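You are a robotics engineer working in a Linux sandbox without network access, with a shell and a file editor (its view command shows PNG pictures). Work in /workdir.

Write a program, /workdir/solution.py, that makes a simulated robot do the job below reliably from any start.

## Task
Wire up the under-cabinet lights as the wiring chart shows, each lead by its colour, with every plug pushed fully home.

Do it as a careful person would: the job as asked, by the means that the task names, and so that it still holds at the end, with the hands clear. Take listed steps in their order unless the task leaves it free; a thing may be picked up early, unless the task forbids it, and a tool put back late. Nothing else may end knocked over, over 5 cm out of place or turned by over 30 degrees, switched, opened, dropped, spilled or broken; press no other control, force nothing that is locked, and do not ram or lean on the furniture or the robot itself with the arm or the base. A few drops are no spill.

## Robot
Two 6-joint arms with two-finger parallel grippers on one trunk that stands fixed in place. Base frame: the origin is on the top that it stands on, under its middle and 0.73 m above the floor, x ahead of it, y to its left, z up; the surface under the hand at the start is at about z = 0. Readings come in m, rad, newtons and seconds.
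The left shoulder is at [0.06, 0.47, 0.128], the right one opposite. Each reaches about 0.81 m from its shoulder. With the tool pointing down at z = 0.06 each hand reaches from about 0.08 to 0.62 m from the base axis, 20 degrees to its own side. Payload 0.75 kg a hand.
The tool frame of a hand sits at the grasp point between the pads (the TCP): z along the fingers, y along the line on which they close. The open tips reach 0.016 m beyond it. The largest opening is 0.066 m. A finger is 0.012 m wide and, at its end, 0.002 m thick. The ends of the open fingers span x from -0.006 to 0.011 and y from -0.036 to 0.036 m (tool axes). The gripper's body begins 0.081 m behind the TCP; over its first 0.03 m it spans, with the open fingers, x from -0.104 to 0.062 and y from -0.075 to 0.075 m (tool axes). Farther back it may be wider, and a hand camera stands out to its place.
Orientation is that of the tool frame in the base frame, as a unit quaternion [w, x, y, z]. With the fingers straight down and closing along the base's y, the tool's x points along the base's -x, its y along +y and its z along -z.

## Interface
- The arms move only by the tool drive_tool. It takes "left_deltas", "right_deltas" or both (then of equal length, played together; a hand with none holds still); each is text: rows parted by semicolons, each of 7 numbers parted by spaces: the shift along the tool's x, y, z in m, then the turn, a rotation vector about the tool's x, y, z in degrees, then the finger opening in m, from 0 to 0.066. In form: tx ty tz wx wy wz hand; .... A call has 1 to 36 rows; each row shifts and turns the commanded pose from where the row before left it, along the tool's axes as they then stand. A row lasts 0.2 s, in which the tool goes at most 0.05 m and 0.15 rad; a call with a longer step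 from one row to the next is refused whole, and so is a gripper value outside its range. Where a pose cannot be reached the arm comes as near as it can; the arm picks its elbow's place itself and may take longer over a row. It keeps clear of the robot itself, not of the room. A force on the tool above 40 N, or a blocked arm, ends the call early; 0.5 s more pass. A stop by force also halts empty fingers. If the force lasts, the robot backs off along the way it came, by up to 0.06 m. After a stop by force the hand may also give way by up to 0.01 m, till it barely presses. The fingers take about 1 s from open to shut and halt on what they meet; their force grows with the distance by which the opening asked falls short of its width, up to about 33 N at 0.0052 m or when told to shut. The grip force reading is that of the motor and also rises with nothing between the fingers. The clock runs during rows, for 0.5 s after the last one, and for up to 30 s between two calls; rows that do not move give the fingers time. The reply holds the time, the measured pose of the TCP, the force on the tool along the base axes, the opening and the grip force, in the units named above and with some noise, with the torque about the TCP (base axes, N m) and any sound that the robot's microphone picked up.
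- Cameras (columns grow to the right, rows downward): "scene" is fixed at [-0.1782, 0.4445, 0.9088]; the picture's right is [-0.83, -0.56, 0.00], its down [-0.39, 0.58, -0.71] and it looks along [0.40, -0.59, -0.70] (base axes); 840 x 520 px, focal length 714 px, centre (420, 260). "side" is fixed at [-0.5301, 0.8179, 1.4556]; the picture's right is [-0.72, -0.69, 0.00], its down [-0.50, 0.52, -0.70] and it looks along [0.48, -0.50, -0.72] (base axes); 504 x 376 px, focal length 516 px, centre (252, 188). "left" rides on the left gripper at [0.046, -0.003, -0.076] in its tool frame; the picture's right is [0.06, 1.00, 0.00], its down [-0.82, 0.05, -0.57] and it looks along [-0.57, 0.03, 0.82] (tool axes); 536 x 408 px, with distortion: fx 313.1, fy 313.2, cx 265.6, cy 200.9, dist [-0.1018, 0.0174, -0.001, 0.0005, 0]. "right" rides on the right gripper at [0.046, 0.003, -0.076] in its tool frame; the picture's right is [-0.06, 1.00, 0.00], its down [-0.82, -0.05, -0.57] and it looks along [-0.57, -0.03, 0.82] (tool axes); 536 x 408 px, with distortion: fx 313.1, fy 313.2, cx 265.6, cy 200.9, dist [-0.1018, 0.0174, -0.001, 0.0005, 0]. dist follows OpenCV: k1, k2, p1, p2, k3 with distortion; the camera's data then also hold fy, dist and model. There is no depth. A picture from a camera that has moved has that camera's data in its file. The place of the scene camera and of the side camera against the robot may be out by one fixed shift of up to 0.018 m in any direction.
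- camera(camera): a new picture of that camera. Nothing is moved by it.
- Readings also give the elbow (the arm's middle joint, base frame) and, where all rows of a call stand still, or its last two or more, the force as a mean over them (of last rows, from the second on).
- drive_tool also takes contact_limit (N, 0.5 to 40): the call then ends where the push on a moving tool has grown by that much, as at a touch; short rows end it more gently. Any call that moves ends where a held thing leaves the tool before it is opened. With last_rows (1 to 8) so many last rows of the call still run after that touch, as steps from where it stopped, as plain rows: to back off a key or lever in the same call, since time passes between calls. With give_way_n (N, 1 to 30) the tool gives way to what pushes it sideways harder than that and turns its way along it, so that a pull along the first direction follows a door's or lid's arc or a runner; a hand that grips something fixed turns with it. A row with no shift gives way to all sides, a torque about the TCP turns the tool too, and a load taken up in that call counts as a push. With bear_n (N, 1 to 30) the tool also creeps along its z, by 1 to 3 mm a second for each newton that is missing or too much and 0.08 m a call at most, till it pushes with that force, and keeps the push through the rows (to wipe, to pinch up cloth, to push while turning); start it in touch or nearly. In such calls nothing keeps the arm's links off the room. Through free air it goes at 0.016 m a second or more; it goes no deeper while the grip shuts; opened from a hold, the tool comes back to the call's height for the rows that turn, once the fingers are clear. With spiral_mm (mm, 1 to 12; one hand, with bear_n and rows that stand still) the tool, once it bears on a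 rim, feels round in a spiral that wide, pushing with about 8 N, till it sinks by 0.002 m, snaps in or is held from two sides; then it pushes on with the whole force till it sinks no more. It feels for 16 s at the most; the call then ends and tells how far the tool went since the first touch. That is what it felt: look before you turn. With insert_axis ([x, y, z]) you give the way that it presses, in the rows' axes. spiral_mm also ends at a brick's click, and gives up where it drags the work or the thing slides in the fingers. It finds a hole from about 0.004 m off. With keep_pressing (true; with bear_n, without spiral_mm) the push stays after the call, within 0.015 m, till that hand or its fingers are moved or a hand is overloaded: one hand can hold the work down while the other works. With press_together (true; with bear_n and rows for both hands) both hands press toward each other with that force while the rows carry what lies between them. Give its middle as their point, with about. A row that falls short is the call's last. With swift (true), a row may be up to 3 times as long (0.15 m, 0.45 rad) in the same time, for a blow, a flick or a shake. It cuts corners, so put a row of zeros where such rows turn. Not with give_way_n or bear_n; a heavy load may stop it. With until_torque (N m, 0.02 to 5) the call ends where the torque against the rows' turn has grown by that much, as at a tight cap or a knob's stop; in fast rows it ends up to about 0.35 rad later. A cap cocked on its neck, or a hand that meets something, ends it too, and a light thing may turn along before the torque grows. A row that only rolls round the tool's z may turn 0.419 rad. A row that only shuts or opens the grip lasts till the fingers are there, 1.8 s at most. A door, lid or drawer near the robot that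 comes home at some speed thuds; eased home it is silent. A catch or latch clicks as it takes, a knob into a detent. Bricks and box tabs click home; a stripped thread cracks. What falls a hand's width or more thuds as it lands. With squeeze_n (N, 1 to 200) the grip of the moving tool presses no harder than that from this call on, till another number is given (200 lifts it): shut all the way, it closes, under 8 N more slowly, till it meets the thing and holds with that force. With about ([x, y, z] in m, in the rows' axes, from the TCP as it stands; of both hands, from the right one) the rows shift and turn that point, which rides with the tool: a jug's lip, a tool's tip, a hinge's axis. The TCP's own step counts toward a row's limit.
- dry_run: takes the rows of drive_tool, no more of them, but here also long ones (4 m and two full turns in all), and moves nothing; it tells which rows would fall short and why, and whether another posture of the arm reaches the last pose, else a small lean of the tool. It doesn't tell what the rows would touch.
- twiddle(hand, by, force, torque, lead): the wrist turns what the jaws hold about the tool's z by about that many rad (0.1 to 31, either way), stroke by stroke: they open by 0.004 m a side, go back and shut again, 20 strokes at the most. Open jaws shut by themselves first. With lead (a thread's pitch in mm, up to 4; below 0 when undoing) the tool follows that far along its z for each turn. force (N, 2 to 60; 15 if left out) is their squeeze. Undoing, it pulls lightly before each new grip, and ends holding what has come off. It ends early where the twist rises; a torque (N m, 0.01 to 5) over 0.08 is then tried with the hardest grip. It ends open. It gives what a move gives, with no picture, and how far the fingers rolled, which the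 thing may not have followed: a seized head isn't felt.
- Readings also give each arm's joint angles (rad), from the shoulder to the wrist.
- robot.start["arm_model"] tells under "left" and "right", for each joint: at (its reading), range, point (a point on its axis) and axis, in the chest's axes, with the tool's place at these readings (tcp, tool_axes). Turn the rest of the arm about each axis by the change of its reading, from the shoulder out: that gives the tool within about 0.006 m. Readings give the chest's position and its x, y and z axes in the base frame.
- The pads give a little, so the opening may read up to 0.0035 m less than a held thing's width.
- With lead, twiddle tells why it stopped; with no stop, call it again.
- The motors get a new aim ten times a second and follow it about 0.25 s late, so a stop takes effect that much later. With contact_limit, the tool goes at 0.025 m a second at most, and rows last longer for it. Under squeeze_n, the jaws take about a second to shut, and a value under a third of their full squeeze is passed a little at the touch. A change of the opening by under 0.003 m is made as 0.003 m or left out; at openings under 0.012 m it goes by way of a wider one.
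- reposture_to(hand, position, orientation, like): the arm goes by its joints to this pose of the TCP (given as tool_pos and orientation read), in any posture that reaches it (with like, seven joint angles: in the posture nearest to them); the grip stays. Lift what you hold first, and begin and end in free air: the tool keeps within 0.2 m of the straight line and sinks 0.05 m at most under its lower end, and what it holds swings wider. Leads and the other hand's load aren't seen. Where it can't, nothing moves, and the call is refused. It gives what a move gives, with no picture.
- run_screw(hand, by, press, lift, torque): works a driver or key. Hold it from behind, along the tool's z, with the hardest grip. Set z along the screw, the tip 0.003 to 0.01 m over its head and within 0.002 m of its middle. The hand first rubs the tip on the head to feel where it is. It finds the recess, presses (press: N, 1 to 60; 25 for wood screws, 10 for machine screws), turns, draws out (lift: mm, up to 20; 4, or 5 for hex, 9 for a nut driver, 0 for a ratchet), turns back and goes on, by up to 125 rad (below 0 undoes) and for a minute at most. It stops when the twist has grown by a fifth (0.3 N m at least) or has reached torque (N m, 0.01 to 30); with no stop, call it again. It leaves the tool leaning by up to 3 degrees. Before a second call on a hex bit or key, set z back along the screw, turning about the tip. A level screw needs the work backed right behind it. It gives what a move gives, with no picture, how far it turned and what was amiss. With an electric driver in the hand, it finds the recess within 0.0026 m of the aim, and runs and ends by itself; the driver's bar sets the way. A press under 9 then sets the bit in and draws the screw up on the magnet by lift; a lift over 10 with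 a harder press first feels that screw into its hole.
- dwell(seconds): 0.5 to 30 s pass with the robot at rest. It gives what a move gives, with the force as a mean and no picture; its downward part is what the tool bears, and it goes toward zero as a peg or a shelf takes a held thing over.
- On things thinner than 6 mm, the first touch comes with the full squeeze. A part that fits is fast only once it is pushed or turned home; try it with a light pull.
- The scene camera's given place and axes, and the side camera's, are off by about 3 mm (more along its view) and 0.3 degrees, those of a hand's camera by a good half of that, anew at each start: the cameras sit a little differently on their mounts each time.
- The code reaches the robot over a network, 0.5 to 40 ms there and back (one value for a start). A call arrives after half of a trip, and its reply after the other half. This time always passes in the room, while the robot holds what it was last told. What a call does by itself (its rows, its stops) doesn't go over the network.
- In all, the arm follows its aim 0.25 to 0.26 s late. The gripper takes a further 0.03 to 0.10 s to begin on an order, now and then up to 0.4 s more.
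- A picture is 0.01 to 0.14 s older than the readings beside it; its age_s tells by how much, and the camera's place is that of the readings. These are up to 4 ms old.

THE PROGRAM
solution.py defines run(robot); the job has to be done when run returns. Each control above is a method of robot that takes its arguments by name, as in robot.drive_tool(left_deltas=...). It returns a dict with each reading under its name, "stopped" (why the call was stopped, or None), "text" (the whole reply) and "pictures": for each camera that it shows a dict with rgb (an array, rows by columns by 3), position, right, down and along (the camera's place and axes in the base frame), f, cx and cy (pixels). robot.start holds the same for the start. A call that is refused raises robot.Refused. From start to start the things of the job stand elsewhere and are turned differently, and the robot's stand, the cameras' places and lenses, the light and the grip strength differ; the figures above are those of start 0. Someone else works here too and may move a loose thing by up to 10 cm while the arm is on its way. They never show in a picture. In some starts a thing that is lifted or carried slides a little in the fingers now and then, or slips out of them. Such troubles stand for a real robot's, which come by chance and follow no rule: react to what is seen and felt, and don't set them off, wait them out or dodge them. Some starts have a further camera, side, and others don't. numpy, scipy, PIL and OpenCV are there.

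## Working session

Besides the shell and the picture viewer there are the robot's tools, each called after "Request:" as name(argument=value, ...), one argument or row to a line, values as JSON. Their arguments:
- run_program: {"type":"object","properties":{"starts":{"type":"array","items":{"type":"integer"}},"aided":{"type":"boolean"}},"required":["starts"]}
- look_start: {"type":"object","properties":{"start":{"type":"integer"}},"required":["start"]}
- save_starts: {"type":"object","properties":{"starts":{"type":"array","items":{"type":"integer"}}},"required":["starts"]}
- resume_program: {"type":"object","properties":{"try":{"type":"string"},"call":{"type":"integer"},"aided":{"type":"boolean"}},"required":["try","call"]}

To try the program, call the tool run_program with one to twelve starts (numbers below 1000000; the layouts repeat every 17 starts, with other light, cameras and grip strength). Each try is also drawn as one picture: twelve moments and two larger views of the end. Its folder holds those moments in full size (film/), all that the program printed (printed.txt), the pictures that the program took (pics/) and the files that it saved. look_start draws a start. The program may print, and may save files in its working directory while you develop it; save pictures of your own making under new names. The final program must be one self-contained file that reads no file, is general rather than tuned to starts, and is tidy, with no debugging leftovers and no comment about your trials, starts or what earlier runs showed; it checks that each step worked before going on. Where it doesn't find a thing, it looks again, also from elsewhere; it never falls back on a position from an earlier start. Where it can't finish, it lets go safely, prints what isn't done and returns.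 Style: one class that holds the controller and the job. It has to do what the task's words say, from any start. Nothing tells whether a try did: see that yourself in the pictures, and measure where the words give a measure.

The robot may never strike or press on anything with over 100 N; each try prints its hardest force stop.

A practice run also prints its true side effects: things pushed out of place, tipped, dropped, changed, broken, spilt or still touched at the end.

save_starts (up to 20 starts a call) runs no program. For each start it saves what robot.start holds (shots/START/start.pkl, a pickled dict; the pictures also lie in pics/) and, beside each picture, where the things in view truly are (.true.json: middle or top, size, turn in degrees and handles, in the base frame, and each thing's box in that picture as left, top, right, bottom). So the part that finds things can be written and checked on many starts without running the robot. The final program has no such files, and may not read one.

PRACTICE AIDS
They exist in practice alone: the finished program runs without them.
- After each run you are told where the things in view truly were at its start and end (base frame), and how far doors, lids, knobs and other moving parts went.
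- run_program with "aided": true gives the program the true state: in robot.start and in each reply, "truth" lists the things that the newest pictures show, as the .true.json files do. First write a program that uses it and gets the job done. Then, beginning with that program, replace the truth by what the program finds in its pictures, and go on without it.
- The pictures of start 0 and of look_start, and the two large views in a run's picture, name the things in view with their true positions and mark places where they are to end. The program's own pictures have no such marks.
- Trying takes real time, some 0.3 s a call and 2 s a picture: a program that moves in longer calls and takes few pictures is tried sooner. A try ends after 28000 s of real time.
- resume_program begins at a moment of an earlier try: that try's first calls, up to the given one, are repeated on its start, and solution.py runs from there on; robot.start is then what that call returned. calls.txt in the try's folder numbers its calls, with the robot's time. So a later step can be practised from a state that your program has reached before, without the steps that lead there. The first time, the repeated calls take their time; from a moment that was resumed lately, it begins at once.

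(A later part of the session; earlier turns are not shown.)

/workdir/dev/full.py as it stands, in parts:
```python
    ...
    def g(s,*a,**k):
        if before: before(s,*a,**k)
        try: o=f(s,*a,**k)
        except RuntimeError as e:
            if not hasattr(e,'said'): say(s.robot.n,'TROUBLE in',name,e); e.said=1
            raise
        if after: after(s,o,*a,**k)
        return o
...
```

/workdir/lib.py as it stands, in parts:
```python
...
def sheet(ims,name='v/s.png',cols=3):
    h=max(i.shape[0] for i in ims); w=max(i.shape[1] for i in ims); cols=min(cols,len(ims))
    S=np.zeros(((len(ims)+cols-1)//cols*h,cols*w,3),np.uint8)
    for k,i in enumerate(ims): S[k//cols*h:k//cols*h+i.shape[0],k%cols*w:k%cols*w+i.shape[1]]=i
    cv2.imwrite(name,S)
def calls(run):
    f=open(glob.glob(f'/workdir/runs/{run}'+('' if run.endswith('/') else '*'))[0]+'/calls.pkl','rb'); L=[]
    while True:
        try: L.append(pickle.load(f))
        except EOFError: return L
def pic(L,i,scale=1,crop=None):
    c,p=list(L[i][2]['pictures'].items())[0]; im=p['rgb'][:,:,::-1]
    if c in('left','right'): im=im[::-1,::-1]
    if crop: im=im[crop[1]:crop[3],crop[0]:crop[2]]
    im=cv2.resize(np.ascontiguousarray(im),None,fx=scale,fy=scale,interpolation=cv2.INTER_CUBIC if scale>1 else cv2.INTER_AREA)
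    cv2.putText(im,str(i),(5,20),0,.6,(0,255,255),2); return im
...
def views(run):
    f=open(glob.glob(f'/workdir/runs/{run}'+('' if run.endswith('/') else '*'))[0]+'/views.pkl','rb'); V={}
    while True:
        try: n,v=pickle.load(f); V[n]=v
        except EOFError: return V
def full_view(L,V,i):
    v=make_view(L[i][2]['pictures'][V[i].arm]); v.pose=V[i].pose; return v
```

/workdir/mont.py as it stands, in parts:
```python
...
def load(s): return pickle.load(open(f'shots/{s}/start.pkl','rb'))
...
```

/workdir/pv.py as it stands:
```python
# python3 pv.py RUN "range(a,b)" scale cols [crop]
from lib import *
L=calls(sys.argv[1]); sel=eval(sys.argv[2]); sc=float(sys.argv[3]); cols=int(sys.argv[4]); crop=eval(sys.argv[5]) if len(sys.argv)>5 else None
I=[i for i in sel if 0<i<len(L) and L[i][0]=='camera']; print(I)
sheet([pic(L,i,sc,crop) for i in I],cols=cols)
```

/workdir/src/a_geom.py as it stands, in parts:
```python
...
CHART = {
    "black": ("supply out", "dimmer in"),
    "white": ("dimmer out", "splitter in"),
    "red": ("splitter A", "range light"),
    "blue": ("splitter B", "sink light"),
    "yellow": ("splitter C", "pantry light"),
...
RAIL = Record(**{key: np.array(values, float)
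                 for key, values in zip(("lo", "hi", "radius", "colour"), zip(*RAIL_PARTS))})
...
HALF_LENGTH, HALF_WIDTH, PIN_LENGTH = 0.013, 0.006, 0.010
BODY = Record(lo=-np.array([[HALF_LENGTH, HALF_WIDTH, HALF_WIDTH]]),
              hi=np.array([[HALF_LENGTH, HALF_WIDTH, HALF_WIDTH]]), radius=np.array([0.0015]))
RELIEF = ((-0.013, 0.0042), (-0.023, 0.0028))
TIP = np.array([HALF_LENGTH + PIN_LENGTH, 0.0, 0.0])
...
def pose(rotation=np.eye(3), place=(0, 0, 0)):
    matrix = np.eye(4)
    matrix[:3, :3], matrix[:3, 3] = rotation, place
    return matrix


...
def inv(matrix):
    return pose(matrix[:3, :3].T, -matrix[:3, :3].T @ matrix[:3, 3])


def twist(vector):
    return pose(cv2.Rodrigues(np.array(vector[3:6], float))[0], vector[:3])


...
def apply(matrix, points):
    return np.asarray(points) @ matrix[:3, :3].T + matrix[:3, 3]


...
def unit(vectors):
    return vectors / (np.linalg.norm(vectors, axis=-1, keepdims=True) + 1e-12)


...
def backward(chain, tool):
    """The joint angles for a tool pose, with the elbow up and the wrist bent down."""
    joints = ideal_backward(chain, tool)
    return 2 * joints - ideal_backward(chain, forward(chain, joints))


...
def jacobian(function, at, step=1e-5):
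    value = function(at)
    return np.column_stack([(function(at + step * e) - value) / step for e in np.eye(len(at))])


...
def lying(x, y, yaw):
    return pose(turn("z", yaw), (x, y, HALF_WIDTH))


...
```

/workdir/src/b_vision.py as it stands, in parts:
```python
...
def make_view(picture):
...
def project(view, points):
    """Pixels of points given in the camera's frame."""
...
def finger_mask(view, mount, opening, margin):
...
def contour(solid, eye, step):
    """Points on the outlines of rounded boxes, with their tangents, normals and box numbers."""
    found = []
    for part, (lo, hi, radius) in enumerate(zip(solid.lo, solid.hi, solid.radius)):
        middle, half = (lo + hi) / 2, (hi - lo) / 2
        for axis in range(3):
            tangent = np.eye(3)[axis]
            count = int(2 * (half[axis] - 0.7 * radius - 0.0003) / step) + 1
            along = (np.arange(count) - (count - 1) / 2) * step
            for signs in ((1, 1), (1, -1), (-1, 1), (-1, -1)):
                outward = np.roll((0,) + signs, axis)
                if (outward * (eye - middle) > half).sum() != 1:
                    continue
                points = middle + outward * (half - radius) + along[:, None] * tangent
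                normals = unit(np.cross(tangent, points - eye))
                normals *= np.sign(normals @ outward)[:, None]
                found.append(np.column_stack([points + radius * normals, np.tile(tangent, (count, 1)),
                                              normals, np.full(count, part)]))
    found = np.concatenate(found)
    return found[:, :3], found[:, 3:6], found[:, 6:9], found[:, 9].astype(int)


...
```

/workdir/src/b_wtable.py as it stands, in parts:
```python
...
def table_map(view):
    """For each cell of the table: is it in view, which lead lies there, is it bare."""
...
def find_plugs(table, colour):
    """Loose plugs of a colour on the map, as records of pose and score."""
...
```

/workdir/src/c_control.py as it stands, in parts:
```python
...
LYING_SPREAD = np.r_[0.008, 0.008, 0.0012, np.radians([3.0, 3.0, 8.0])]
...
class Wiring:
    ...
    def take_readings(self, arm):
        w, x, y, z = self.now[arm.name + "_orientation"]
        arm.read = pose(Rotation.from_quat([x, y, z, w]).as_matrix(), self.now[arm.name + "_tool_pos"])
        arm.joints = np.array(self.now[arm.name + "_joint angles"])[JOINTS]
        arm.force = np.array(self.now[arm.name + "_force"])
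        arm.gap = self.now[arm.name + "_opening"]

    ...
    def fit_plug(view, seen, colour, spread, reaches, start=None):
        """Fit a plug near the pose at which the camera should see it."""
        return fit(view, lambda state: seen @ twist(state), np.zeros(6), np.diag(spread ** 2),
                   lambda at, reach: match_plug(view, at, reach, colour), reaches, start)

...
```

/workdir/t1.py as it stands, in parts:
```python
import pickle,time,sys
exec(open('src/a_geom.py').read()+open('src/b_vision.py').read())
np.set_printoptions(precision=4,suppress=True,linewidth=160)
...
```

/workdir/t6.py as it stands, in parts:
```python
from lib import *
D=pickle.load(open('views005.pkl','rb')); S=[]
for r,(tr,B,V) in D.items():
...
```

```bash
cd /workdir && cat > t17.py <<'EOF'
from lib import *
import re
run=sys.argv[1]; L=calls(run); V=views(run)
txt=open(glob.glob(f'runs/{run}*')[0]+'/log.txt').read().split('\n'); col=None; S=[]
for l in txt:
    m=re.match(r'\d+ PLAN (\w+)',l)
    if m: col=m[1]
    m=re.match(r'(\d+)   lying \((-?\d+),(-?\d+),(-?\d+)\)',l)
    if m: S.append((int(m[1]),col,lying(int(m[2])/1e3,int(m[3])/1e3,int(m[4]))))
ims=[]
for i,c,P in S:
    v=full_view(L,V,i); v.hidden=finger_mask(v,V[i].mount,V[i].gap,3)
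    r=Wiring.fit_plug(v,inv(v.pose)@P,c,LYING_SPREAD*[1,1,4,4,4,1],(8,4,2,2))
    print(i,c,(r.state[:3]*1e3).round(1),np.degrees(r.state[3:]).round(1),'%.2f'%r.share)
    if i in eval(sys.argv[2]):
        seen=inv(v.pose)@P@twist(r.state); k=5; c0=project(v,apply(seen,[-.003,0,0])).round().astype(int)-40
        im=cv2.resize(np.ascontiguousarray(v.rgb[c0[1]:c0[1]+80,c0[0]:c0[0]+80,::-1]).astype(np.uint8),None,fx=k,fy=k,interpolation=cv2.INTER_CUBIC)
        for row in r.rows:
            for p,cc in ((row[3:5],(0,255,0)),(project(v,apply(seen,row[:3])),(255,0,255))): cv2.circle(im,tuple(((p-c0+.5)*k-.5).round().astype(int).tolist()),1,cc,-1)
        ims.append(im[::-1,::-1])
sheet(ims,cols=3)
EOF
python3 t17.py 006 "(24,28,109,111,166,168,170,343,345,347,472,474)"
```

```text
24 blue [ 0.3 -0.3 -1.2] [-0.2 -3.2 -0.3] 1.00
26 blue [ 0.5 -0.1 -1.3] [ 0.3 -1.1 -0.4] 1.00
28 blue [ 0.3  0.4 -0.7] [ 0.1 -2.6 -0.1] 1.00
66 blue [ 0.2  0.2 -0.9] [-0.6 -3.2  0.4] 1.00
68 blue [ 0.2  0.4 -0.8] [-0.2 -3.7  0.3] 1.00
110 black [ 0.5 -0.5 -1.8] [-0.3 -3.5 -0.5] 1.00
112 black [-0.4  0.2 -1.1] [-0.  -2.5 -0.3] 1.00
167 yellow [-0.2 -0.1  0.1] [-0.3 -2.8 -0.3] 1.00
169 yellow [-0.2 -0.4 -0.1] [-0.7 -3.4 -0.4] 1.00
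227 yellow [-0.  -0.2  1. ] [-0.2 -1.6  0.2] 1.00
229 yellow [-0.4  0.2  0.6] [ 0.  -2.5  0.4] 1.00
298 red [ 0.2  0.4 -1.3] [-0.3  2.5 -0.4] 1.00
300 red [ 0.9  0.4 -2.7] [ 0.8  4.5 -0.1] 1.00
302 red [ 1.  -0.2 -1.5] [0.9 3.6 0.3] 1.00
304 red [ 1.8 -0.  -2.9] [-0.1  3.8 -0.4] 1.00
342 white [-0.5  0.1  0.1] [-0.1 -3.3  0.3] 1.00
344 white [-0.4  0.1  0.1] [ 0.  -2.3  0.4] 0.99
400 white [ 0.3 -0.3  0.8] [-1.  -2.   0.4] 1.00
402 white [-0.2 -0.4  0.4] [-0.6 -2.1  0.5] 0.99
404 white [-0.1 -0.2  0.4] [-0.2 -2.6 -0.5] 1.00
470 red [ 0.3 -0.2 -1. ] [-0.6 -4.3 -0.3] 1.00
472 red [ 0.2  0.1 -1.1] [-0.4 -4.3 -0.2] 1.00
474 red [ 0.   0.3 -0.6] [ 0.2 -4.8 -0.3] 1.00
476 red [ 0.4 -0.2 -0.7] [-0.  -3.4 -0.2] 1.00
551 red [ 1.1 -0.4 -0.6] [-2.5 -6.4 -0.4] 0.85
553 red [0.  0.2 0.9] [ 0.9 -2.7 -0.3] 0.85
```

View /workdir/v/s.png

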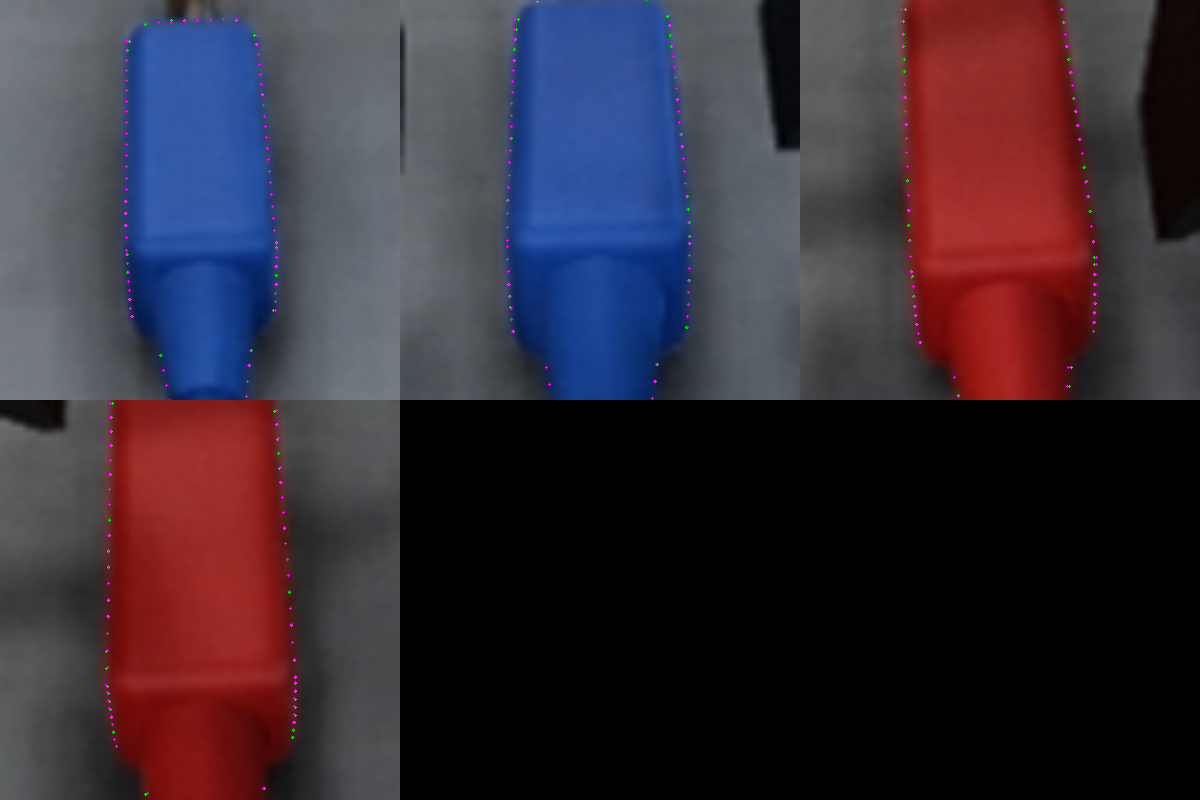

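```bash
cd /workdir && cat > t18.py <<'EOF'
from lib import *
import re
S=[]
for run in sys.argv[1:]:
    L=calls(run); V=views(run)
    for l in open(glob.glob(f'runs/{run}*')[0]+'/log.txt'):
        m=re.match(r'\d+ PLAN (\w+)',l)
        if m: col=m[1]
        m=re.match(r'(\d+)   lying \((-?\d+),(-?\d+),(-?\d+)\)',l)
        if m:
            i=int(m[1]); P=lying(int(m[2])/1e3,int(m[3])/1e3,int(m[4]))
            T=[t for t in L[i][2].get('truth',[]) if t['name']==col+' plug']
            if T and min(T,key=lambda t:np.linalg.norm(apply(V[i].base,t['centre'])-P[:3,3]))['tilt']!=90: continue
            v=full_view(L,V,i); v.hidden=finger_mask(v,V[i].mount,V[i].gap,3)
            r=Wiring.fit_plug(v,inv(v.pose)@P,col,LYING_SPREAD*[1,1,4,4,4,1],(8,4,2,2))
            if r.share>.95: S.append((v,col,r,inv(v.pose)@P))
names=['width','top','front','rear','r0','r1']+list(CHART); n=len(S); A=[];b=[]; cat=[]
for k,(v,col,r,seen) in enumerate(S):
    rows=r.rows[r.agree]; pts=rows[:,:3]; body=pts[:,0]>-.0131
    s0=r.state*[1,1,0,0,0,1]
    def miss(x):
        s=s0+np.r_[x[:3]*1e-3,0,0,x[3]*1e-2]; p=pts.copy(); g=x[4:]*1e-3
        p[body,1]*=1+g[0]/.006; p[body,2]+=g[1]*(pts[body,2]+.006)/.012; p[body,0]+=g[2]*(pts[body,0]+.013)/.026-g[3]*(.013-pts[body,0])/.026
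        sh=(-pts[~body,0]-.013)/.01; p[~body,1:]+=unit(pts[~body,1:])*(g[4]*(1-sh)+g[5]*sh)[:,None]
        return ((project(v,apply(seen@twist(s),p))-rows[:,3:5])*rows[:,5:7]).sum(1)
    J=jacobian(miss,np.zeros(10),1e-3); M=np.zeros((len(pts),4*n+11)); M[:,4*k:4*k+4]=J[:,:4]; M[:,4*n:4*n+6]=J[:,4:]; M[:,4*n+6+list(CHART).index(col)]=1
    A.append(M); b.append(-miss(np.zeros(10))); cat.append(pts)
    z=np.zeros((1,4*n+11)); z[0,4*k+2]=.5; A.append(z); b.append([0]); cat.append(np.zeros((1,3)))
A=np.vstack(A); b=np.concatenate(b); cat=np.vstack(cat)
for free in (range(11),(0,2,3,4,5,6,7,8,9,10),(2,3,4,5,6,7,8,9,10),(4,5,6,7,8,9,10),(6,7,8,9,10)):
    cols=list(range(4*n))+[4*n+f for f in free]; B=A[:,cols]; x=np.linalg.lstsq(np.vstack([B,.05*np.eye(len(cols))]),np.r_[b,np.zeros(len(cols))],rcond=None)[0]
    print(n,'rms %.3f'%(B@x-b).std(),{names[f]:round(float(v),2) for f,v in zip(free,x[4*n:])},'z',x[2:4*n:4].mean().round(2),x[2:4*n:4].std().round(2))
res=b-B@x
for nm,m in (('front',(cat[:,0]>.0118)&(abs(cat[:,1])<.0055)),('side',(abs(cat[:,1])>.0055)&(cat[:,2]>.0042)),('rearv',(cat[:,0]<-.011)&(cat[:,0]>-.0131)&(abs(cat[:,2])<.0042)),('rel',cat[:,0]<-.0131)):
    ax={'front':1,'side':0,'rearv':2,'rel':0}[nm]; u=np.round(cat[m,ax]*1e3); print(nm,[(int(k),round(float(res[m][u==k].mean()),2)) for k in np.unique(u)])
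EOF
python3 t18.py 006
```

```text
24 rms 0.162 {'width': 0.15, 'top': -0.36, 'front': 0.52, 'rear': 0.45, 'r0': 0.36, 'r1': 0.29, 'black': -0.53, 'white': -0.34, 'red': -0.56, 'blue': -0.54, 'yellow': -0.29} z -0.02 0.36
24 rms 0.162 {'width': 0.15, 'front': 0.45, 'rear': 0.4, 'r0': 0.35, 'r1': 0.27, 'black': -0.6, 'white': -0.41, 'red': -0.6, 'blue': -0.61, 'yellow': -0.36} z -0.05 0.4
24 rms 0.164 {'front': 0.21, 'rear': 0.41, 'r0': 0.2, 'r1': 0.14, 'black': -0.22, 'white': -0.03, 'red': -0.25, 'blue': -0.22, 'yellow': 0.02} z 0.03 0.33
24 rms 0.171 {'r0': 0.2, 'r1': 0.14, 'black': -0.23, 'white': -0.04, 'red': -0.26, 'blue': -0.23, 'yellow': 0.01} z 0.25 0.39
24 rms 0.218 {'black': -0.23, 'white': -0.04, 'red': -0.25, 'blue': -0.2, 'yellow': 0.02} z 0.42 0.44
front [(-4, -0.15), (-3, 0.12), (-2, 0.15), (-1, 0.1), (1, 0.15), (2, 0.22), (3, 0.16), (4, -0.14)]
side [(-11, -0.2), (-10, -0.08), (-9, -0.03), (-8, -0.02), (-7, -0.03), (-5, -0.03), (-4, -0.02), (-3, -0.02), (-2, -0.01), (-1, -0.02), (1, -0.03), (2, -0.05), (3, -0.04), (4, -0.04), (5, -0.05), (7, -0.06), (8, -0.07), (9, -0.08), (10, -0.18), (11, -0.54)]
rearv [(-3, -0.02), (-2, 0.08), (-1, 0.08), (1, 0.08), (2, 0.06), (3, 0.03)]
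rel [(-22, 0.35), (-21, 0.34), (-19, 0.36), (-18, 0.39), (-17, 0.46)]
```

```bash
cd /workdir && python3 - <<'EOF'
p='src/a_geom.py'; s=open(p).read()
s=s.replace('''BODY = Record(lo=-np.array([[HALF_LENGTH, HALF_WIDTH, HALF_WIDTH]]),
              hi=np.array([[HALF_LENGTH, HALF_WIDTH, HALF_WIDTH]]), radius=np.array([0.0015]))
RELIEF = ((-0.013, 0.0042), (-0.023, 0.0028))''','''BODY = Record(lo=-np.array([[0.0134, 0.00604, 0.00604]]), hi=np.array([[0.0133, 0.00604, 0.00604]]),
              radius=np.array([0.0015]))
RELIEF = ((-0.013, 0.00445), (-0.023, 0.00297))''')
open(p,'w').write(s)
p='src/b_vision.py'; s=open(p).read()
s=s.replace("count = int(2 * (half[axis] - 0.7 * radius - 0.0003) / step) + 1","count = int(2 * (half[axis] - 0.7 * radius - 0.001) / step) + 1")
open(p,'w').write(s)
EOF
python3 t17.py 006 "(24,)" | awk '{printf "%s | ", $0} NR%2==0{print ""}'; python3 pv.py 006 "[296,298,304]" 0.8 3; sed -n '/^29[0-9] PLAN/,/TROUBLE/p' runs/006_start0/log.txt | grep -v "stops so far" | cut -c1-150
```

```text
24 blue [ 1.2 -0.3 -1.9] [-0.3  0.1 -0.3] 1.00 | 26 blue [ 1.3 -0.  -2. ] [ 0.2  0.4 -0.3] 1.00 | 
28 blue [ 1.2  0.4 -1.2] [ 0.1  0.1 -0.1] 1.00 | 66 blue [ 1.1  0.2 -1.6] [-0.7  1.   0.4] 1.00 | 
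68 blue [ 1.1  0.4 -1.4] [-0.2 -0.3  0.3] 1.00 | 110 black [ 1.3 -0.5 -2.2] [-0.2 -0.1 -0.5] 1.00 | 
112 black [ 0.4  0.2 -1.6] [ 0.  -0.  -0.4] 1.00 | 167 yellow [ 0.7 -0.1 -0.6] [-0.3  0.4 -0.3] 1.00 | 
169 yellow [ 0.7 -0.4 -0.5] [-0.6 -0.5 -0.4] 1.00 | 227 yellow [ 0.8 -0.3  0.2] [-0.2  2.   0.1] 1.00 | 
229 yellow [0.5 0.2 0. ] [-0.1  0.7  0.3] 1.00 | 298 red [ 0.7  0.4 -2.4] [-0.3  2.6 -0.4] 1.00 | 
300 red [ 0.9  0.4 -3.4] [ 1.   3.7 -0.1] 1.00 | 302 red [ 1.  -0.1 -2.1] [1.1 2.9 0.3] 1.00 | 
304 red [ 1.4  0.  -2.7] [ 0.2  3.2 -0.6] 1.00 | 342 white [ 0.4  0.1 -0.7] [-0.2  0.1  0.3] 1.00 | 
344 white [ 0.6  0.  -0.5] [-0.1  0.   0.3] 1.00 | 400 white [ 1.2 -0.3  0.1] [-0.9  1.2  0.4] 1.00 | 
402 white [ 0.6 -0.4 -0. ] [-0.5  0.1  0.5] 1.00 | 404 white [ 0.8 -0.2 -0.2] [-0.3 -0.1 -0.5] 1.00 | 
470 red [ 1.1 -0.3 -2. ] [-0.7 -0.4 -0.4] 1.00 | 472 red [ 1.1  0.  -1.8] [-0.5 -0.6 -0.3] 1.00 | 
474 red [ 0.9  0.3 -1.6] [ 0.2 -1.  -0.2] 1.00 | 476 red [ 1.3 -0.2 -1.4] [-0.1  0.7 -0.3] 1.00 | 
551 red [ 2.  -0.4 -1.5] [-2.8 -3.1 -0.3] 0.84 | 553 red [0.9 0.2 0.3] [ 0.8  0.  -0.4] 0.85 | 
[296, 298, 304]
294 PLAN red (-80,-306,21) right direct tilt 20 [-2.8 0.0 12.9] cost 0.2 [0. 0. 0. 0. 0.]
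295   move r  to [-80.0 -306.0 110.0] err [-1.5 -1.8 -4.4] F [ 8.1 -2.1  1. ] gap 0.0655
296   look r 1 sh 0.81 sup 42 sur 0.5 so 0
296 PLAN red (-81,-306,21) right direct tilt 20 [-2.8 0.0 12.9] cost 0.2 [0. 0. 0. 0. 0.]
297   move r stopped in row 7 (right hand): the force on the tool passed its limit at 49 N (the readings are from after the stop); the commanded pose 
298   look r 1 sh 0.82 sup 17 sur 0.3 so 0
298   lying (-80,-306,21) [0.7 0.1 -0.8] [-0.2 0.4 -0.4] sh 1.00 sup 126
299   move r stopped in row 5 (right hand): the force on the tool passed its limit at 45 N (the readings are from after the stop); the commanded pose 
300   look r 0 sh 0.77 sup 8 sur 0.1 so 0
300   lying (-80,-306,21) [-0.1 -0.2 -1.0] [0.2 0.7 0.2] sh 1.00 sup 64
301   move r stopped in row 4 (right hand): the force on the tool passed its limit at 45 N (the readings are from after the stop); the commanded pose 
302   look r 1 sh 0.70 sup 13 sur 0.4 so 0
302   lying (-81,-306,21) [-0.3 -0.2 -0.5] [0.1 0.5 0.2] sh 1.00 sup 46
303   move r stopped in row 5 (right hand): the force on the tool passed its limit at 45 N (the readings are from after the stop); the commanded pose 
304   look r 1 sh 0.79 sup 20 sur 0.1 so 0
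304   lying (-81,-306,21) [-0.0 0.1 -0.4] [-0.1 0.5 -0.5] sh 1.00 sup 28
305   move r stopped in row 6 (right hand): the force on the tool passed its limit at 43 N (the readings are from after the stop); the commanded pose 
306 TROUBLE in pick the plug is not in the fingers
```

```bash
cd /workdir && sed -i 's/0\.00604/0.00595/g' src/a_geom.py && python3 - <<'EOF'
from lib import *
L=calls('006'); V=views('006')
for i in (17,297,299,305):
    o=L[i][2]; print(i,o['right_tool_pos'],o['right_orientation'],o['right_force'],o['right_wrist_torque'],o['right_joint angles'], o['text'].split('\n')[-3:][0][:200])
for i in (18,296,298,300,304): print(i,(inv(V[i].base)@V[i].tool)[:3].round(3).tolist())
ims=[]
for s in (0,5,2,12):
    S=pickle.load(open(f'/workdir/shots/{s}/start.pkl','rb')); p=S['pictures']['scene']; v=make_view(p)
    im=np.ascontiguousarray(p['rgb'][:,:,::-1]); ims.append(cv2.resize(im,None,fx=.8,fy=.8))
ims=[ims[0],ims[1],pic(L,296,1),pic(L,16,1)]
sheet(ims,cols=2)
EOF
```

```text
17 [0.3356, -0.5615, 0.1791] [-0.08, 0.033, 0.995, 0.041] [-29.5, 22.8, 11.6] [-0.54, -0.01, -0.83] [-0.342, -0.093, 0.0, 1.854, 0.03, 1.56, -0.279] right joints allow a turn about the tool's z of: [3.316, -2.618]
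297 [0.3683, -0.5411, 0.1076] [0.218, -0.2, 0.955, 0.024] [-4.2, 3.0, 1.2] [-0.3, -0.17, -0.2] [-0.405, -0.246, 0.0, 2.321, 0.417, 0.77, -1.077] chest axes: [[1.0, 0.0, 0.0], [0.0, 1.0, -0.0001], [0.0, 0.0001, 1.0]]
299 [0.3795, -0.5454, 0.108] [0.24, -0.182, 0.954, 0.007] [0.0, 1.5, 0.8] [-0.39, -0.17, -0.14] [-0.396, -0.237, 0.0, 2.328, 0.433, 0.693, -1.059] chest axes: [[1.0, 0.0001, 0.0001], [-0.0001, 1.0, -0.0001], [-0.0001, 0.0001, 1.0]]
305 [0.3909, -0.5495, 0.1099] [0.269, -0.167, 0.949, -0.007] [-1.4, 2.0, 2.1] [-0.52, -0.13, -0.28] [-0.393, -0.23, 0.0, 2.337, 0.482, 0.614, -1.08] chest axes: [[1.0, 0.0001, 0.0001], [-0.0001, 1.0, -0.0001], [-0.0001, 0.0001, 1.0]]
18 [[-0.978, 0.076, -0.192, 0.33], [0.07, 0.997, 0.036, -0.572], [0.194, 0.022, -0.981, 0.179]]
296 [[-0.986, 0.014, -0.167, 0.368], [0.012, 1.0, 0.012, -0.548], [0.167, 0.01, -0.986, 0.104]]
298 [[-0.829, -0.414, 0.377, 0.362], [-0.405, 0.908, 0.108, -0.546], [-0.387, -0.063, -0.92, 0.104]]
300 [[-0.823, -0.374, 0.428, 0.374], [-0.378, 0.922, 0.079, -0.55], [-0.424, -0.097, -0.9, 0.104]]
304 [[-0.812, -0.351, 0.467, 0.381], [-0.364, 0.929, 0.065, -0.552], [-0.457, -0.117, -0.882, 0.105]]
```

View /workdir/v/s.png

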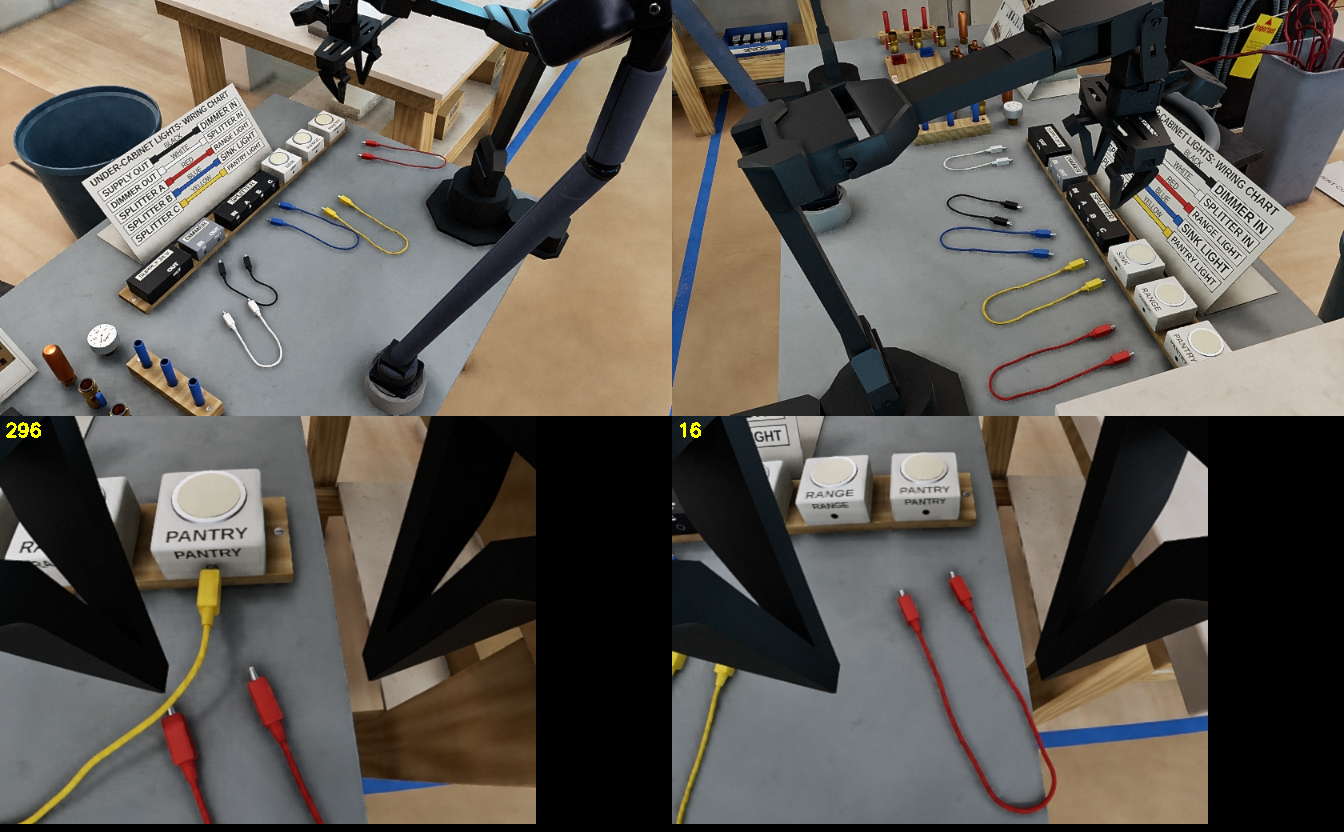

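```bash
cd /workdir && cat > t19.py <<'EOF'
from lib import *
ims=[]
x0,y0,z0=map(float,sys.argv[1:4])
for s in range(17):
    S=pickle.load(open(f'/workdir/shots/{s}/start.pkl','rb'))
    for cam in ('scene','side'):
        if cam not in S['pictures']: continue
        p=S['pictures'][cam]; v=make_view(p); px=lambda P:project(v,apply(inv(v.given),P))
        c=px([x0+.1,y0,z0-.03])
        if not (40<c[0]<v.rgb.shape[1]-40 and 20<c[1]<v.rgb.shape[0]): continue
        im=np.ascontiguousarray(p['rgb'][:,:,::-1])
        for a,b in (((x0,y0,z0),(x0+.5,y0,z0)),((x0,y0,z0),(x0,y0-.3,z0)),((.1,-.58,0),(.6,-.58,0))): cv2.line(im,tuple(px(a).round().astype(int).tolist()),tuple(px(b).round().astype(int).tolist()),(0,0,255),1)
        c=c.round().astype(int); im=np.pad(im,((200,200),(200,200),(0,0)))[c[1]+90:c[1]+310,c[0]+70:c[0]+330].copy(); cv2.putText(im,f'{s}{cam}',(5,20),0,.6,(255,0,0),2); ims.append(im); break
sheet(ims,cols=6)
S=pickle.load(open(f'/workdir/shots/0/start.pkl','rb')); v=make_view(S['pictures']['scene'])
for pix in ((548,122),(195,8)):
    d=v.given[:3,:3]@np.r_[(np.array(pix)-v.centre)/v.focal,1]; o=v.given[:3,3]; print(o+d*(z0-o[2])/d[2])
EOF
python3 t19.py .28 -.62 .17
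```

```text
[ 0.2438 -0.6003  0.17  ]
[ 1.119  -0.5636  0.17  ]
```

View /workdir/v/s.png

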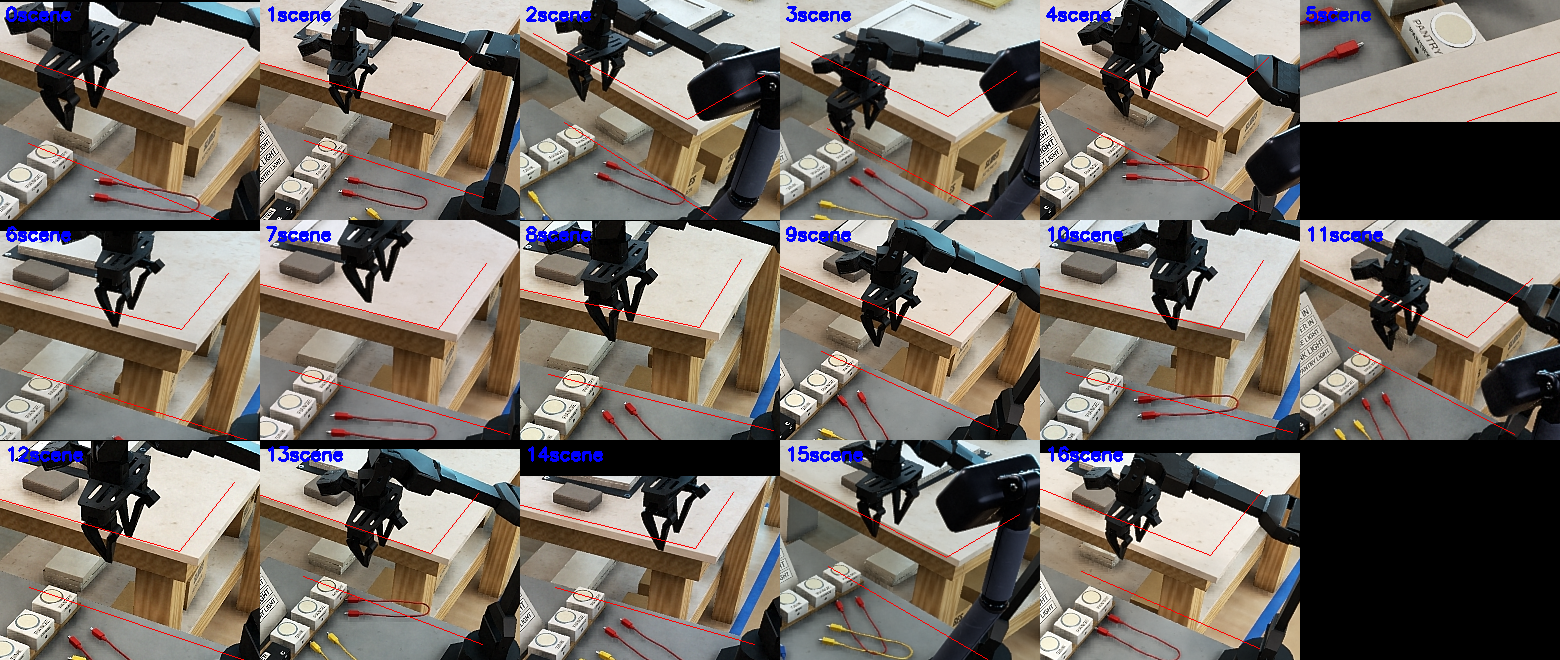

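```bash
cd /workdir
cat > t20.py <<'EOF'
from lib import *
D=pickle.load(open('views005.pkl','rb')); ims=[]; ims2=[]
def line(im,v,a,b,c):
    P=apply(inv(v.pose),np.linspace(a,b,60)); P=P[(np.abs(P[:,:2]).max(1)<1.2*P[:,2])]
    if len(P): cv2.polylines(im,[project(v,P).round().astype(np.int32)],False,c,1)
for r,(tr,B,V) in D.items():
    v=V[8]; tb=table_map(v); off=[]
    for i in (10,12):
      for f in find_plugs(table_map(V[i]),'blue')+find_plugs(table_map(V[i]),'yellow'):
        if f.score>.75: off.append(min((np.array(t['centre'])[:2]-f.pose[:2,3] for t in tr if t['name']==f.colour+' plug'),key=lambda d:np.linalg.norm(d+B[:2,3])))
    print(r,'true rail origin',np.median(off,0),'est',inv(B)[:2,3], [(t['name'],t['centre']) for t in tr if 'plug' not in t['name'] and 'lead' not in t['name']])
    im=np.ascontiguousarray(v.rgb[:,:,::-1]).astype(np.uint8)
    line(im,v,(-.3,-.347,0),(.2,-.347,0),(0,0,255)); line(im,v,(-.21,-.367,.17),(.3,-.367,.17),(0,255,0)); line(im,v,(-.21,-.367,.17),(-.21,-.5,.17),(0,255,0))
    im=im[::-1,::-1][:,250:].copy(); cv2.putText(im,r[14:],(5,20),0,.6,(0,255,255),2); ims.append(im)
    v=V[16]; im=np.ascontiguousarray(v.rgb[:,:,::-1]).astype(np.uint8)
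    for y in (.42,.44,.46): line(im,v,(-.25,y,0),(0.05,y,0),(0,0,255))
    for x in (-.2,-.1): line(im,v,(x,.4,0),(x,.5,0),(0,0,255))
    ims2.append(im[::-1,::-1][:,:286].copy())
sheet(ims[:4]+ims2[:4]+ims[4:]+ims2[4:],cols=8); im=cv2.imread('v/s.png'); cv2.imwrite('v/s.png',cv2.resize(im,None,fx=.75,fy=.75))
EOF
python3 t20.py
```

```text
runs/005_start1 true rail origin [ 0.454 -0.232] est [ 0.4428 -0.2298] [('hot water header', [0.409, 0.527, 0.026])]
runs/005_start10 true rail origin [ 0.454 -0.232] est [ 0.455  -0.2388] [('hot water header', [0.409, 0.527, 0.026])]
runs/005_start13 true rail origin [ 0.453 -0.232] est [ 0.4563 -0.2436] [('hot water header', [0.409, 0.527, 0.026])]
runs/005_start15 true rail origin [ 0.454 -0.232] est [ 0.4572 -0.2341] [('hot water header', [0.409, 0.527, 0.026])]
runs/005_start2 true rail origin [ 0.454 -0.231] est [ 0.4465 -0.229 ] [('hot water header', [0.409, 0.527, 0.026])]
runs/005_start3 true rail origin [ 0.454 -0.182] est [ 0.4595 -0.191 ] [('copper hammer arrester', [0.465, 0.349, 0.05])]
runs/005_start5 true rail origin [ 0.454 -0.232] est [ 0.4526 -0.2248] [('hot water header', [0.409, 0.527, 0.026])]
runs/005_start7 true rail origin [ 0.453 -0.232] est [ 0.4517 -0.2389] [('hot water header', [0.409, 0.527, 0.026])]
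```

View /workdir/v/s.png

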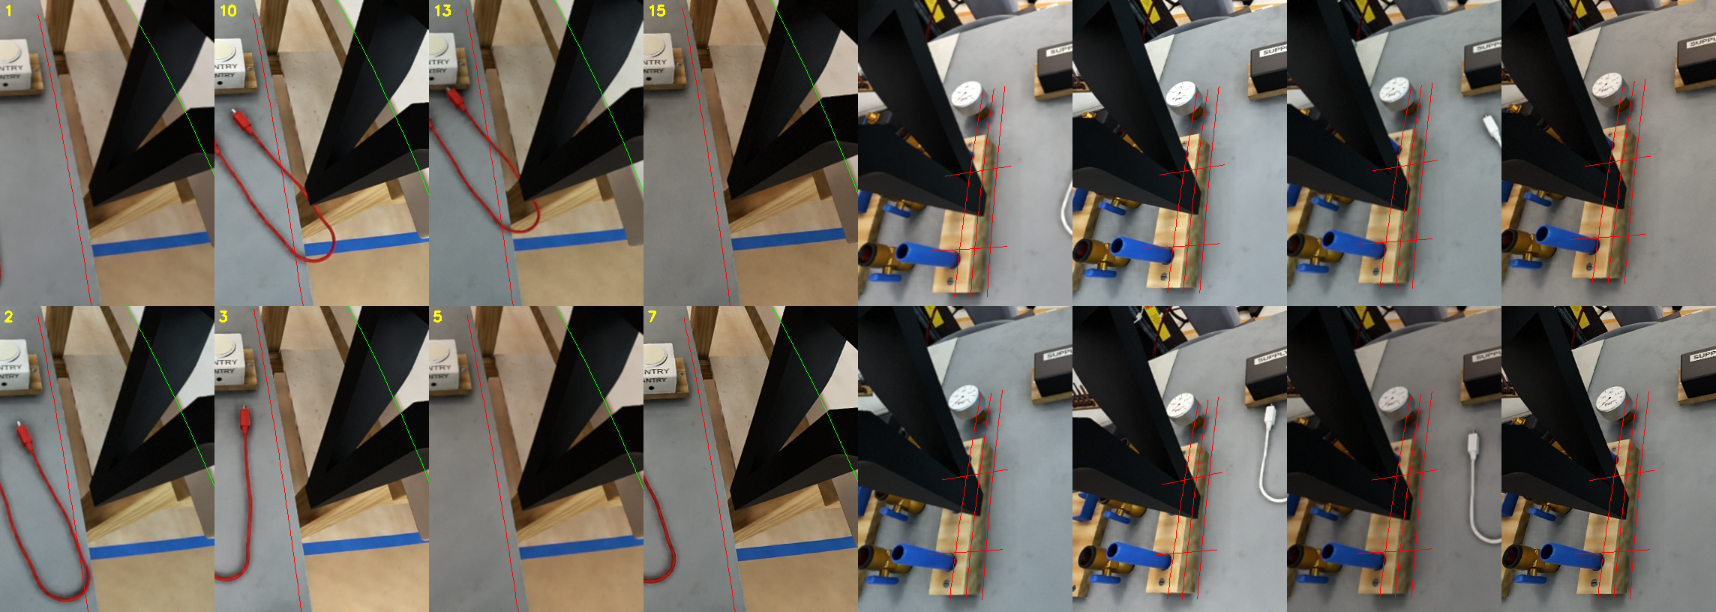

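```bash
cd /workdir
cat > t21.py <<'EOF'
from lib import *
def track(run,name='right'):
    L=calls(run); w=Wiring(Record(start=L[0][2])); arm=w.arms[name]; out=[]; q0=backward(arm.chain,arm.read); c0=q0
    for i,(n,k,o) in enumerate(L[1:],1):
        if n=='camera' and k['camera']==name and out:
            out[-1]['later']=backward(arm.chain,make_view(o['pictures'][name]).given@inv(arm.mount))
        if n!='drive_tool' or name+'_deltas' not in k: continue
        rows=k[name+'_deltas'].split(';')
        for row in rows:
            v=np.array(row.split(),float); arm.command=arm.command@twist(np.r_[v[:3],np.radians(v[3:6])])
        w.now=o; w.take_readings(arm); bad='now the measured' in o['text']
        if bad: arm.command=arm.read
        q=backward(arm.chain,arm.read); c=backward(arm.chain,arm.command)
        out.append(dict(i=i,q=q,c=c,dq=q-q0,dc=c-c0,bad=bad,rows=len(rows),F=arm.force,j=arm.joints)); q0,c0=q,c
    return out
if __name__=='__main__':
    T=track(sys.argv[1]); a,b=map(int,sys.argv[2:4])
    f=lambda v:' '.join('%6.1f'%x for x in np.clip(v*1e3,-999,999))
    for t in T:
        if a<=t['i']<=b: print(t['i'],'dc',f(t['dc']),'| dq',f(t['dq']),'| lag',f(t['c']-t['q']))
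EOF
python3 t21.py 006 478 507; python3 t21.py 006 20 40
```

```text
478 dc    0.0    0.0    0.0    0.0    0.0    0.0 | dq    5.0   -0.4    0.9  -10.5   -2.3   13.6 | lag    5.2   -3.6    8.9  -38.7   -6.1   38.3
479 dc  -25.4 -150.4  -35.2  -56.8  171.9   47.4 | dq  -27.1 -134.7  -19.2  -53.9  161.3   43.3 | lag    6.9  -19.3   -7.0  -41.6    4.5   42.4
481 dc  983.5  506.7 -699.7 -465.0  251.9  999.0 | dq  985.6  473.4 -695.8 -500.4  248.2  999.0 | lag    4.8   14.1  -10.9   -6.2    8.2   11.5
482 dc  -22.3   88.7   -5.1   45.5  -76.1  -32.0 | dq  -17.5   88.5   -4.8   39.3  -72.3  -24.4 | lag    0.0   14.2  -11.2    0.1    4.4    3.9
484 dc  -22.8   24.4  -41.2  -44.6   23.9  -30.0 | dq  -23.1   25.0  -38.8  -35.4   14.7  -34.8 | lag    0.4   13.7  -13.6   -9.1   13.5    8.7
486 dc  -10.8   13.7  -26.0   47.7   14.1  -15.4 | dq   -8.0   16.9  -33.3   38.7   20.9  -14.3 | lag   -2.5   10.5   -6.3   -0.1    6.7    7.6
488 dc   -2.1   -0.8   20.9  -10.6  -10.5   36.8 | dq   -4.6   -0.0    8.9   -1.4   -3.3   29.1 | lag    0.1    9.7    5.7   -9.4   -0.5   15.3
490 dc    9.2  -32.4  -12.5    8.7   -5.7  -29.8 | dq    1.8   -8.8   -1.7    8.1   -6.7  -29.0 | lag    7.4  -13.9   -5.2   -8.7    0.6   14.6
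492 dc    0.9   28.7   -0.8  -11.4    7.6    9.7 | dq    5.5    1.9   -0.2  -17.8    1.1   17.5 | lag    2.9   13.0   -5.7   -2.3    7.0    6.8
494 dc   -6.1    2.4    0.4    6.8    0.2  -10.5 | dq    0.2    0.3    0.7   -0.2   -0.9    0.4 | lag   -3.4   15.2   -6.1    4.7    8.2   -4.1
496 dc   -3.8    1.8   14.3    7.3    0.1   -9.9 | dq   -5.6    4.0    6.4   13.5    1.4  -12.7 | lag   -1.6   12.9    1.9   -1.5    6.9   -1.2
498 dc  -12.9   19.5  -47.3    0.8   10.7  -16.3 | dq   -6.7   21.4  -32.8    1.5   17.3  -13.3 | lag   -7.8   11.1  -12.6   -2.2    0.3   -4.3
500 dc   35.1  -70.1   80.0  -10.9  -29.7   49.3 | dq   21.5  -44.5   62.3   -4.1  -29.0   30.7 | lag    5.8  -14.4    5.1   -9.0   -0.3   14.4
502 dc  -11.2   36.6  -24.7   -0.1   11.7  -18.0 | dq   -2.1    9.6   -7.3   -9.7    0.3   -4.5 | lag   -3.4   12.6  -12.4    0.7   11.1    0.8
504 dc  -12.1   12.9  -28.0    7.1    9.6   -9.9 | dq  -17.1   14.0  -30.9   13.7   13.4  -18.7 | lag    1.6   11.4   -9.4   -6.0    7.3    9.6
506 dc   -7.8   16.9  -26.9   -4.9    5.3   -8.0 | dq   -2.1   13.7  -21.6   -7.6    9.2    1.1 | lag   -4.1   14.7  -14.6   -3.3    3.4    0.5
21 dc  522.4  527.8 -459.8  110.0  -61.1  509.3 | dq  527.4  527.2 -465.1  100.2  -63.5  517.9 | lag   -0.5   -2.4   -2.8    1.2    0.6   -0.3
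23 dc  163.0 -264.3  651.0 -553.1 -860.7  228.1 | dq  161.3 -271.3  640.7 -535.5 -852.3  209.8 | lag    1.2    4.6    7.5  -16.5   -7.8   18.0
25 dc  -53.5   84.0  -18.0  -24.9  -67.5   19.4 | dq  -53.1   82.9   -0.2  -34.3  -75.0   31.5 | lag    0.7    5.7  -10.3   -7.1   -0.3    5.9
27 dc   33.8    1.3   -9.0   39.3    8.7  -57.6 | dq   31.1    2.6  -12.9   39.6    8.2  -58.2 | lag    3.5    4.4   -6.4   -7.4    0.2    6.5
29 dc  -10.8   45.3   -6.1  -29.3  -37.8   63.8 | dq   -6.3   43.2   -6.4  -23.9  -30.4   55.9 | lag   -1.1    6.4   -6.1  -12.8   -7.3   14.3
30 dc    0.0    0.0    0.0    0.0    0.0    0.0 | dq    0.2    0.3   -1.1   -3.3   -4.2    7.6 | lag   -1.3    6.1   -5.1   -9.5   -3.1    6.8
31 dc   28.8 -127.0   34.7   57.3   98.0  -46.3 | dq   26.2 -104.4   23.4   39.6   92.2  -30.5 | lag    1.3  -16.5    6.2    8.2    2.7   -9.0
33 dc  -20.5   -1.2  -92.6  -33.7  163.6  245.9 | dq  -18.3  -17.8  -76.0  -19.1  161.3  229.8 | lag   -0.9    0.1  -10.4   -6.3    5.0    7.1
34 dc  -24.9  100.8   -3.9  -35.1  -83.2   28.6 | dq  -26.6   93.3   -4.9  -34.8  -75.5   29.7 | lag    0.9    7.5   -9.4   -6.6   -2.7    6.0
36 dc  -21.2   27.4  -40.9   43.5   16.8  -59.9 | dq  -19.4   32.7  -45.9   42.6   15.9  -58.4 | lag   -1.0    2.2   -4.4   -5.8   -1.7    4.5
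38 dc  -15.1    7.4  -16.9    1.3   -0.7  -12.7 | dq  -12.9    5.7  -14.7   -1.4    3.4  -11.5 | lag   -3.1    3.9   -6.6   -3.1   -5.7    3.3
40 dc  -18.5   20.8  -32.3   16.7    2.4  -33.0 | dq  -15.4   18.1  -29.1   15.9    4.2  -24.5 | lag   -6.2    6.5   -9.8   -2.3   -7.5   -5.2
```

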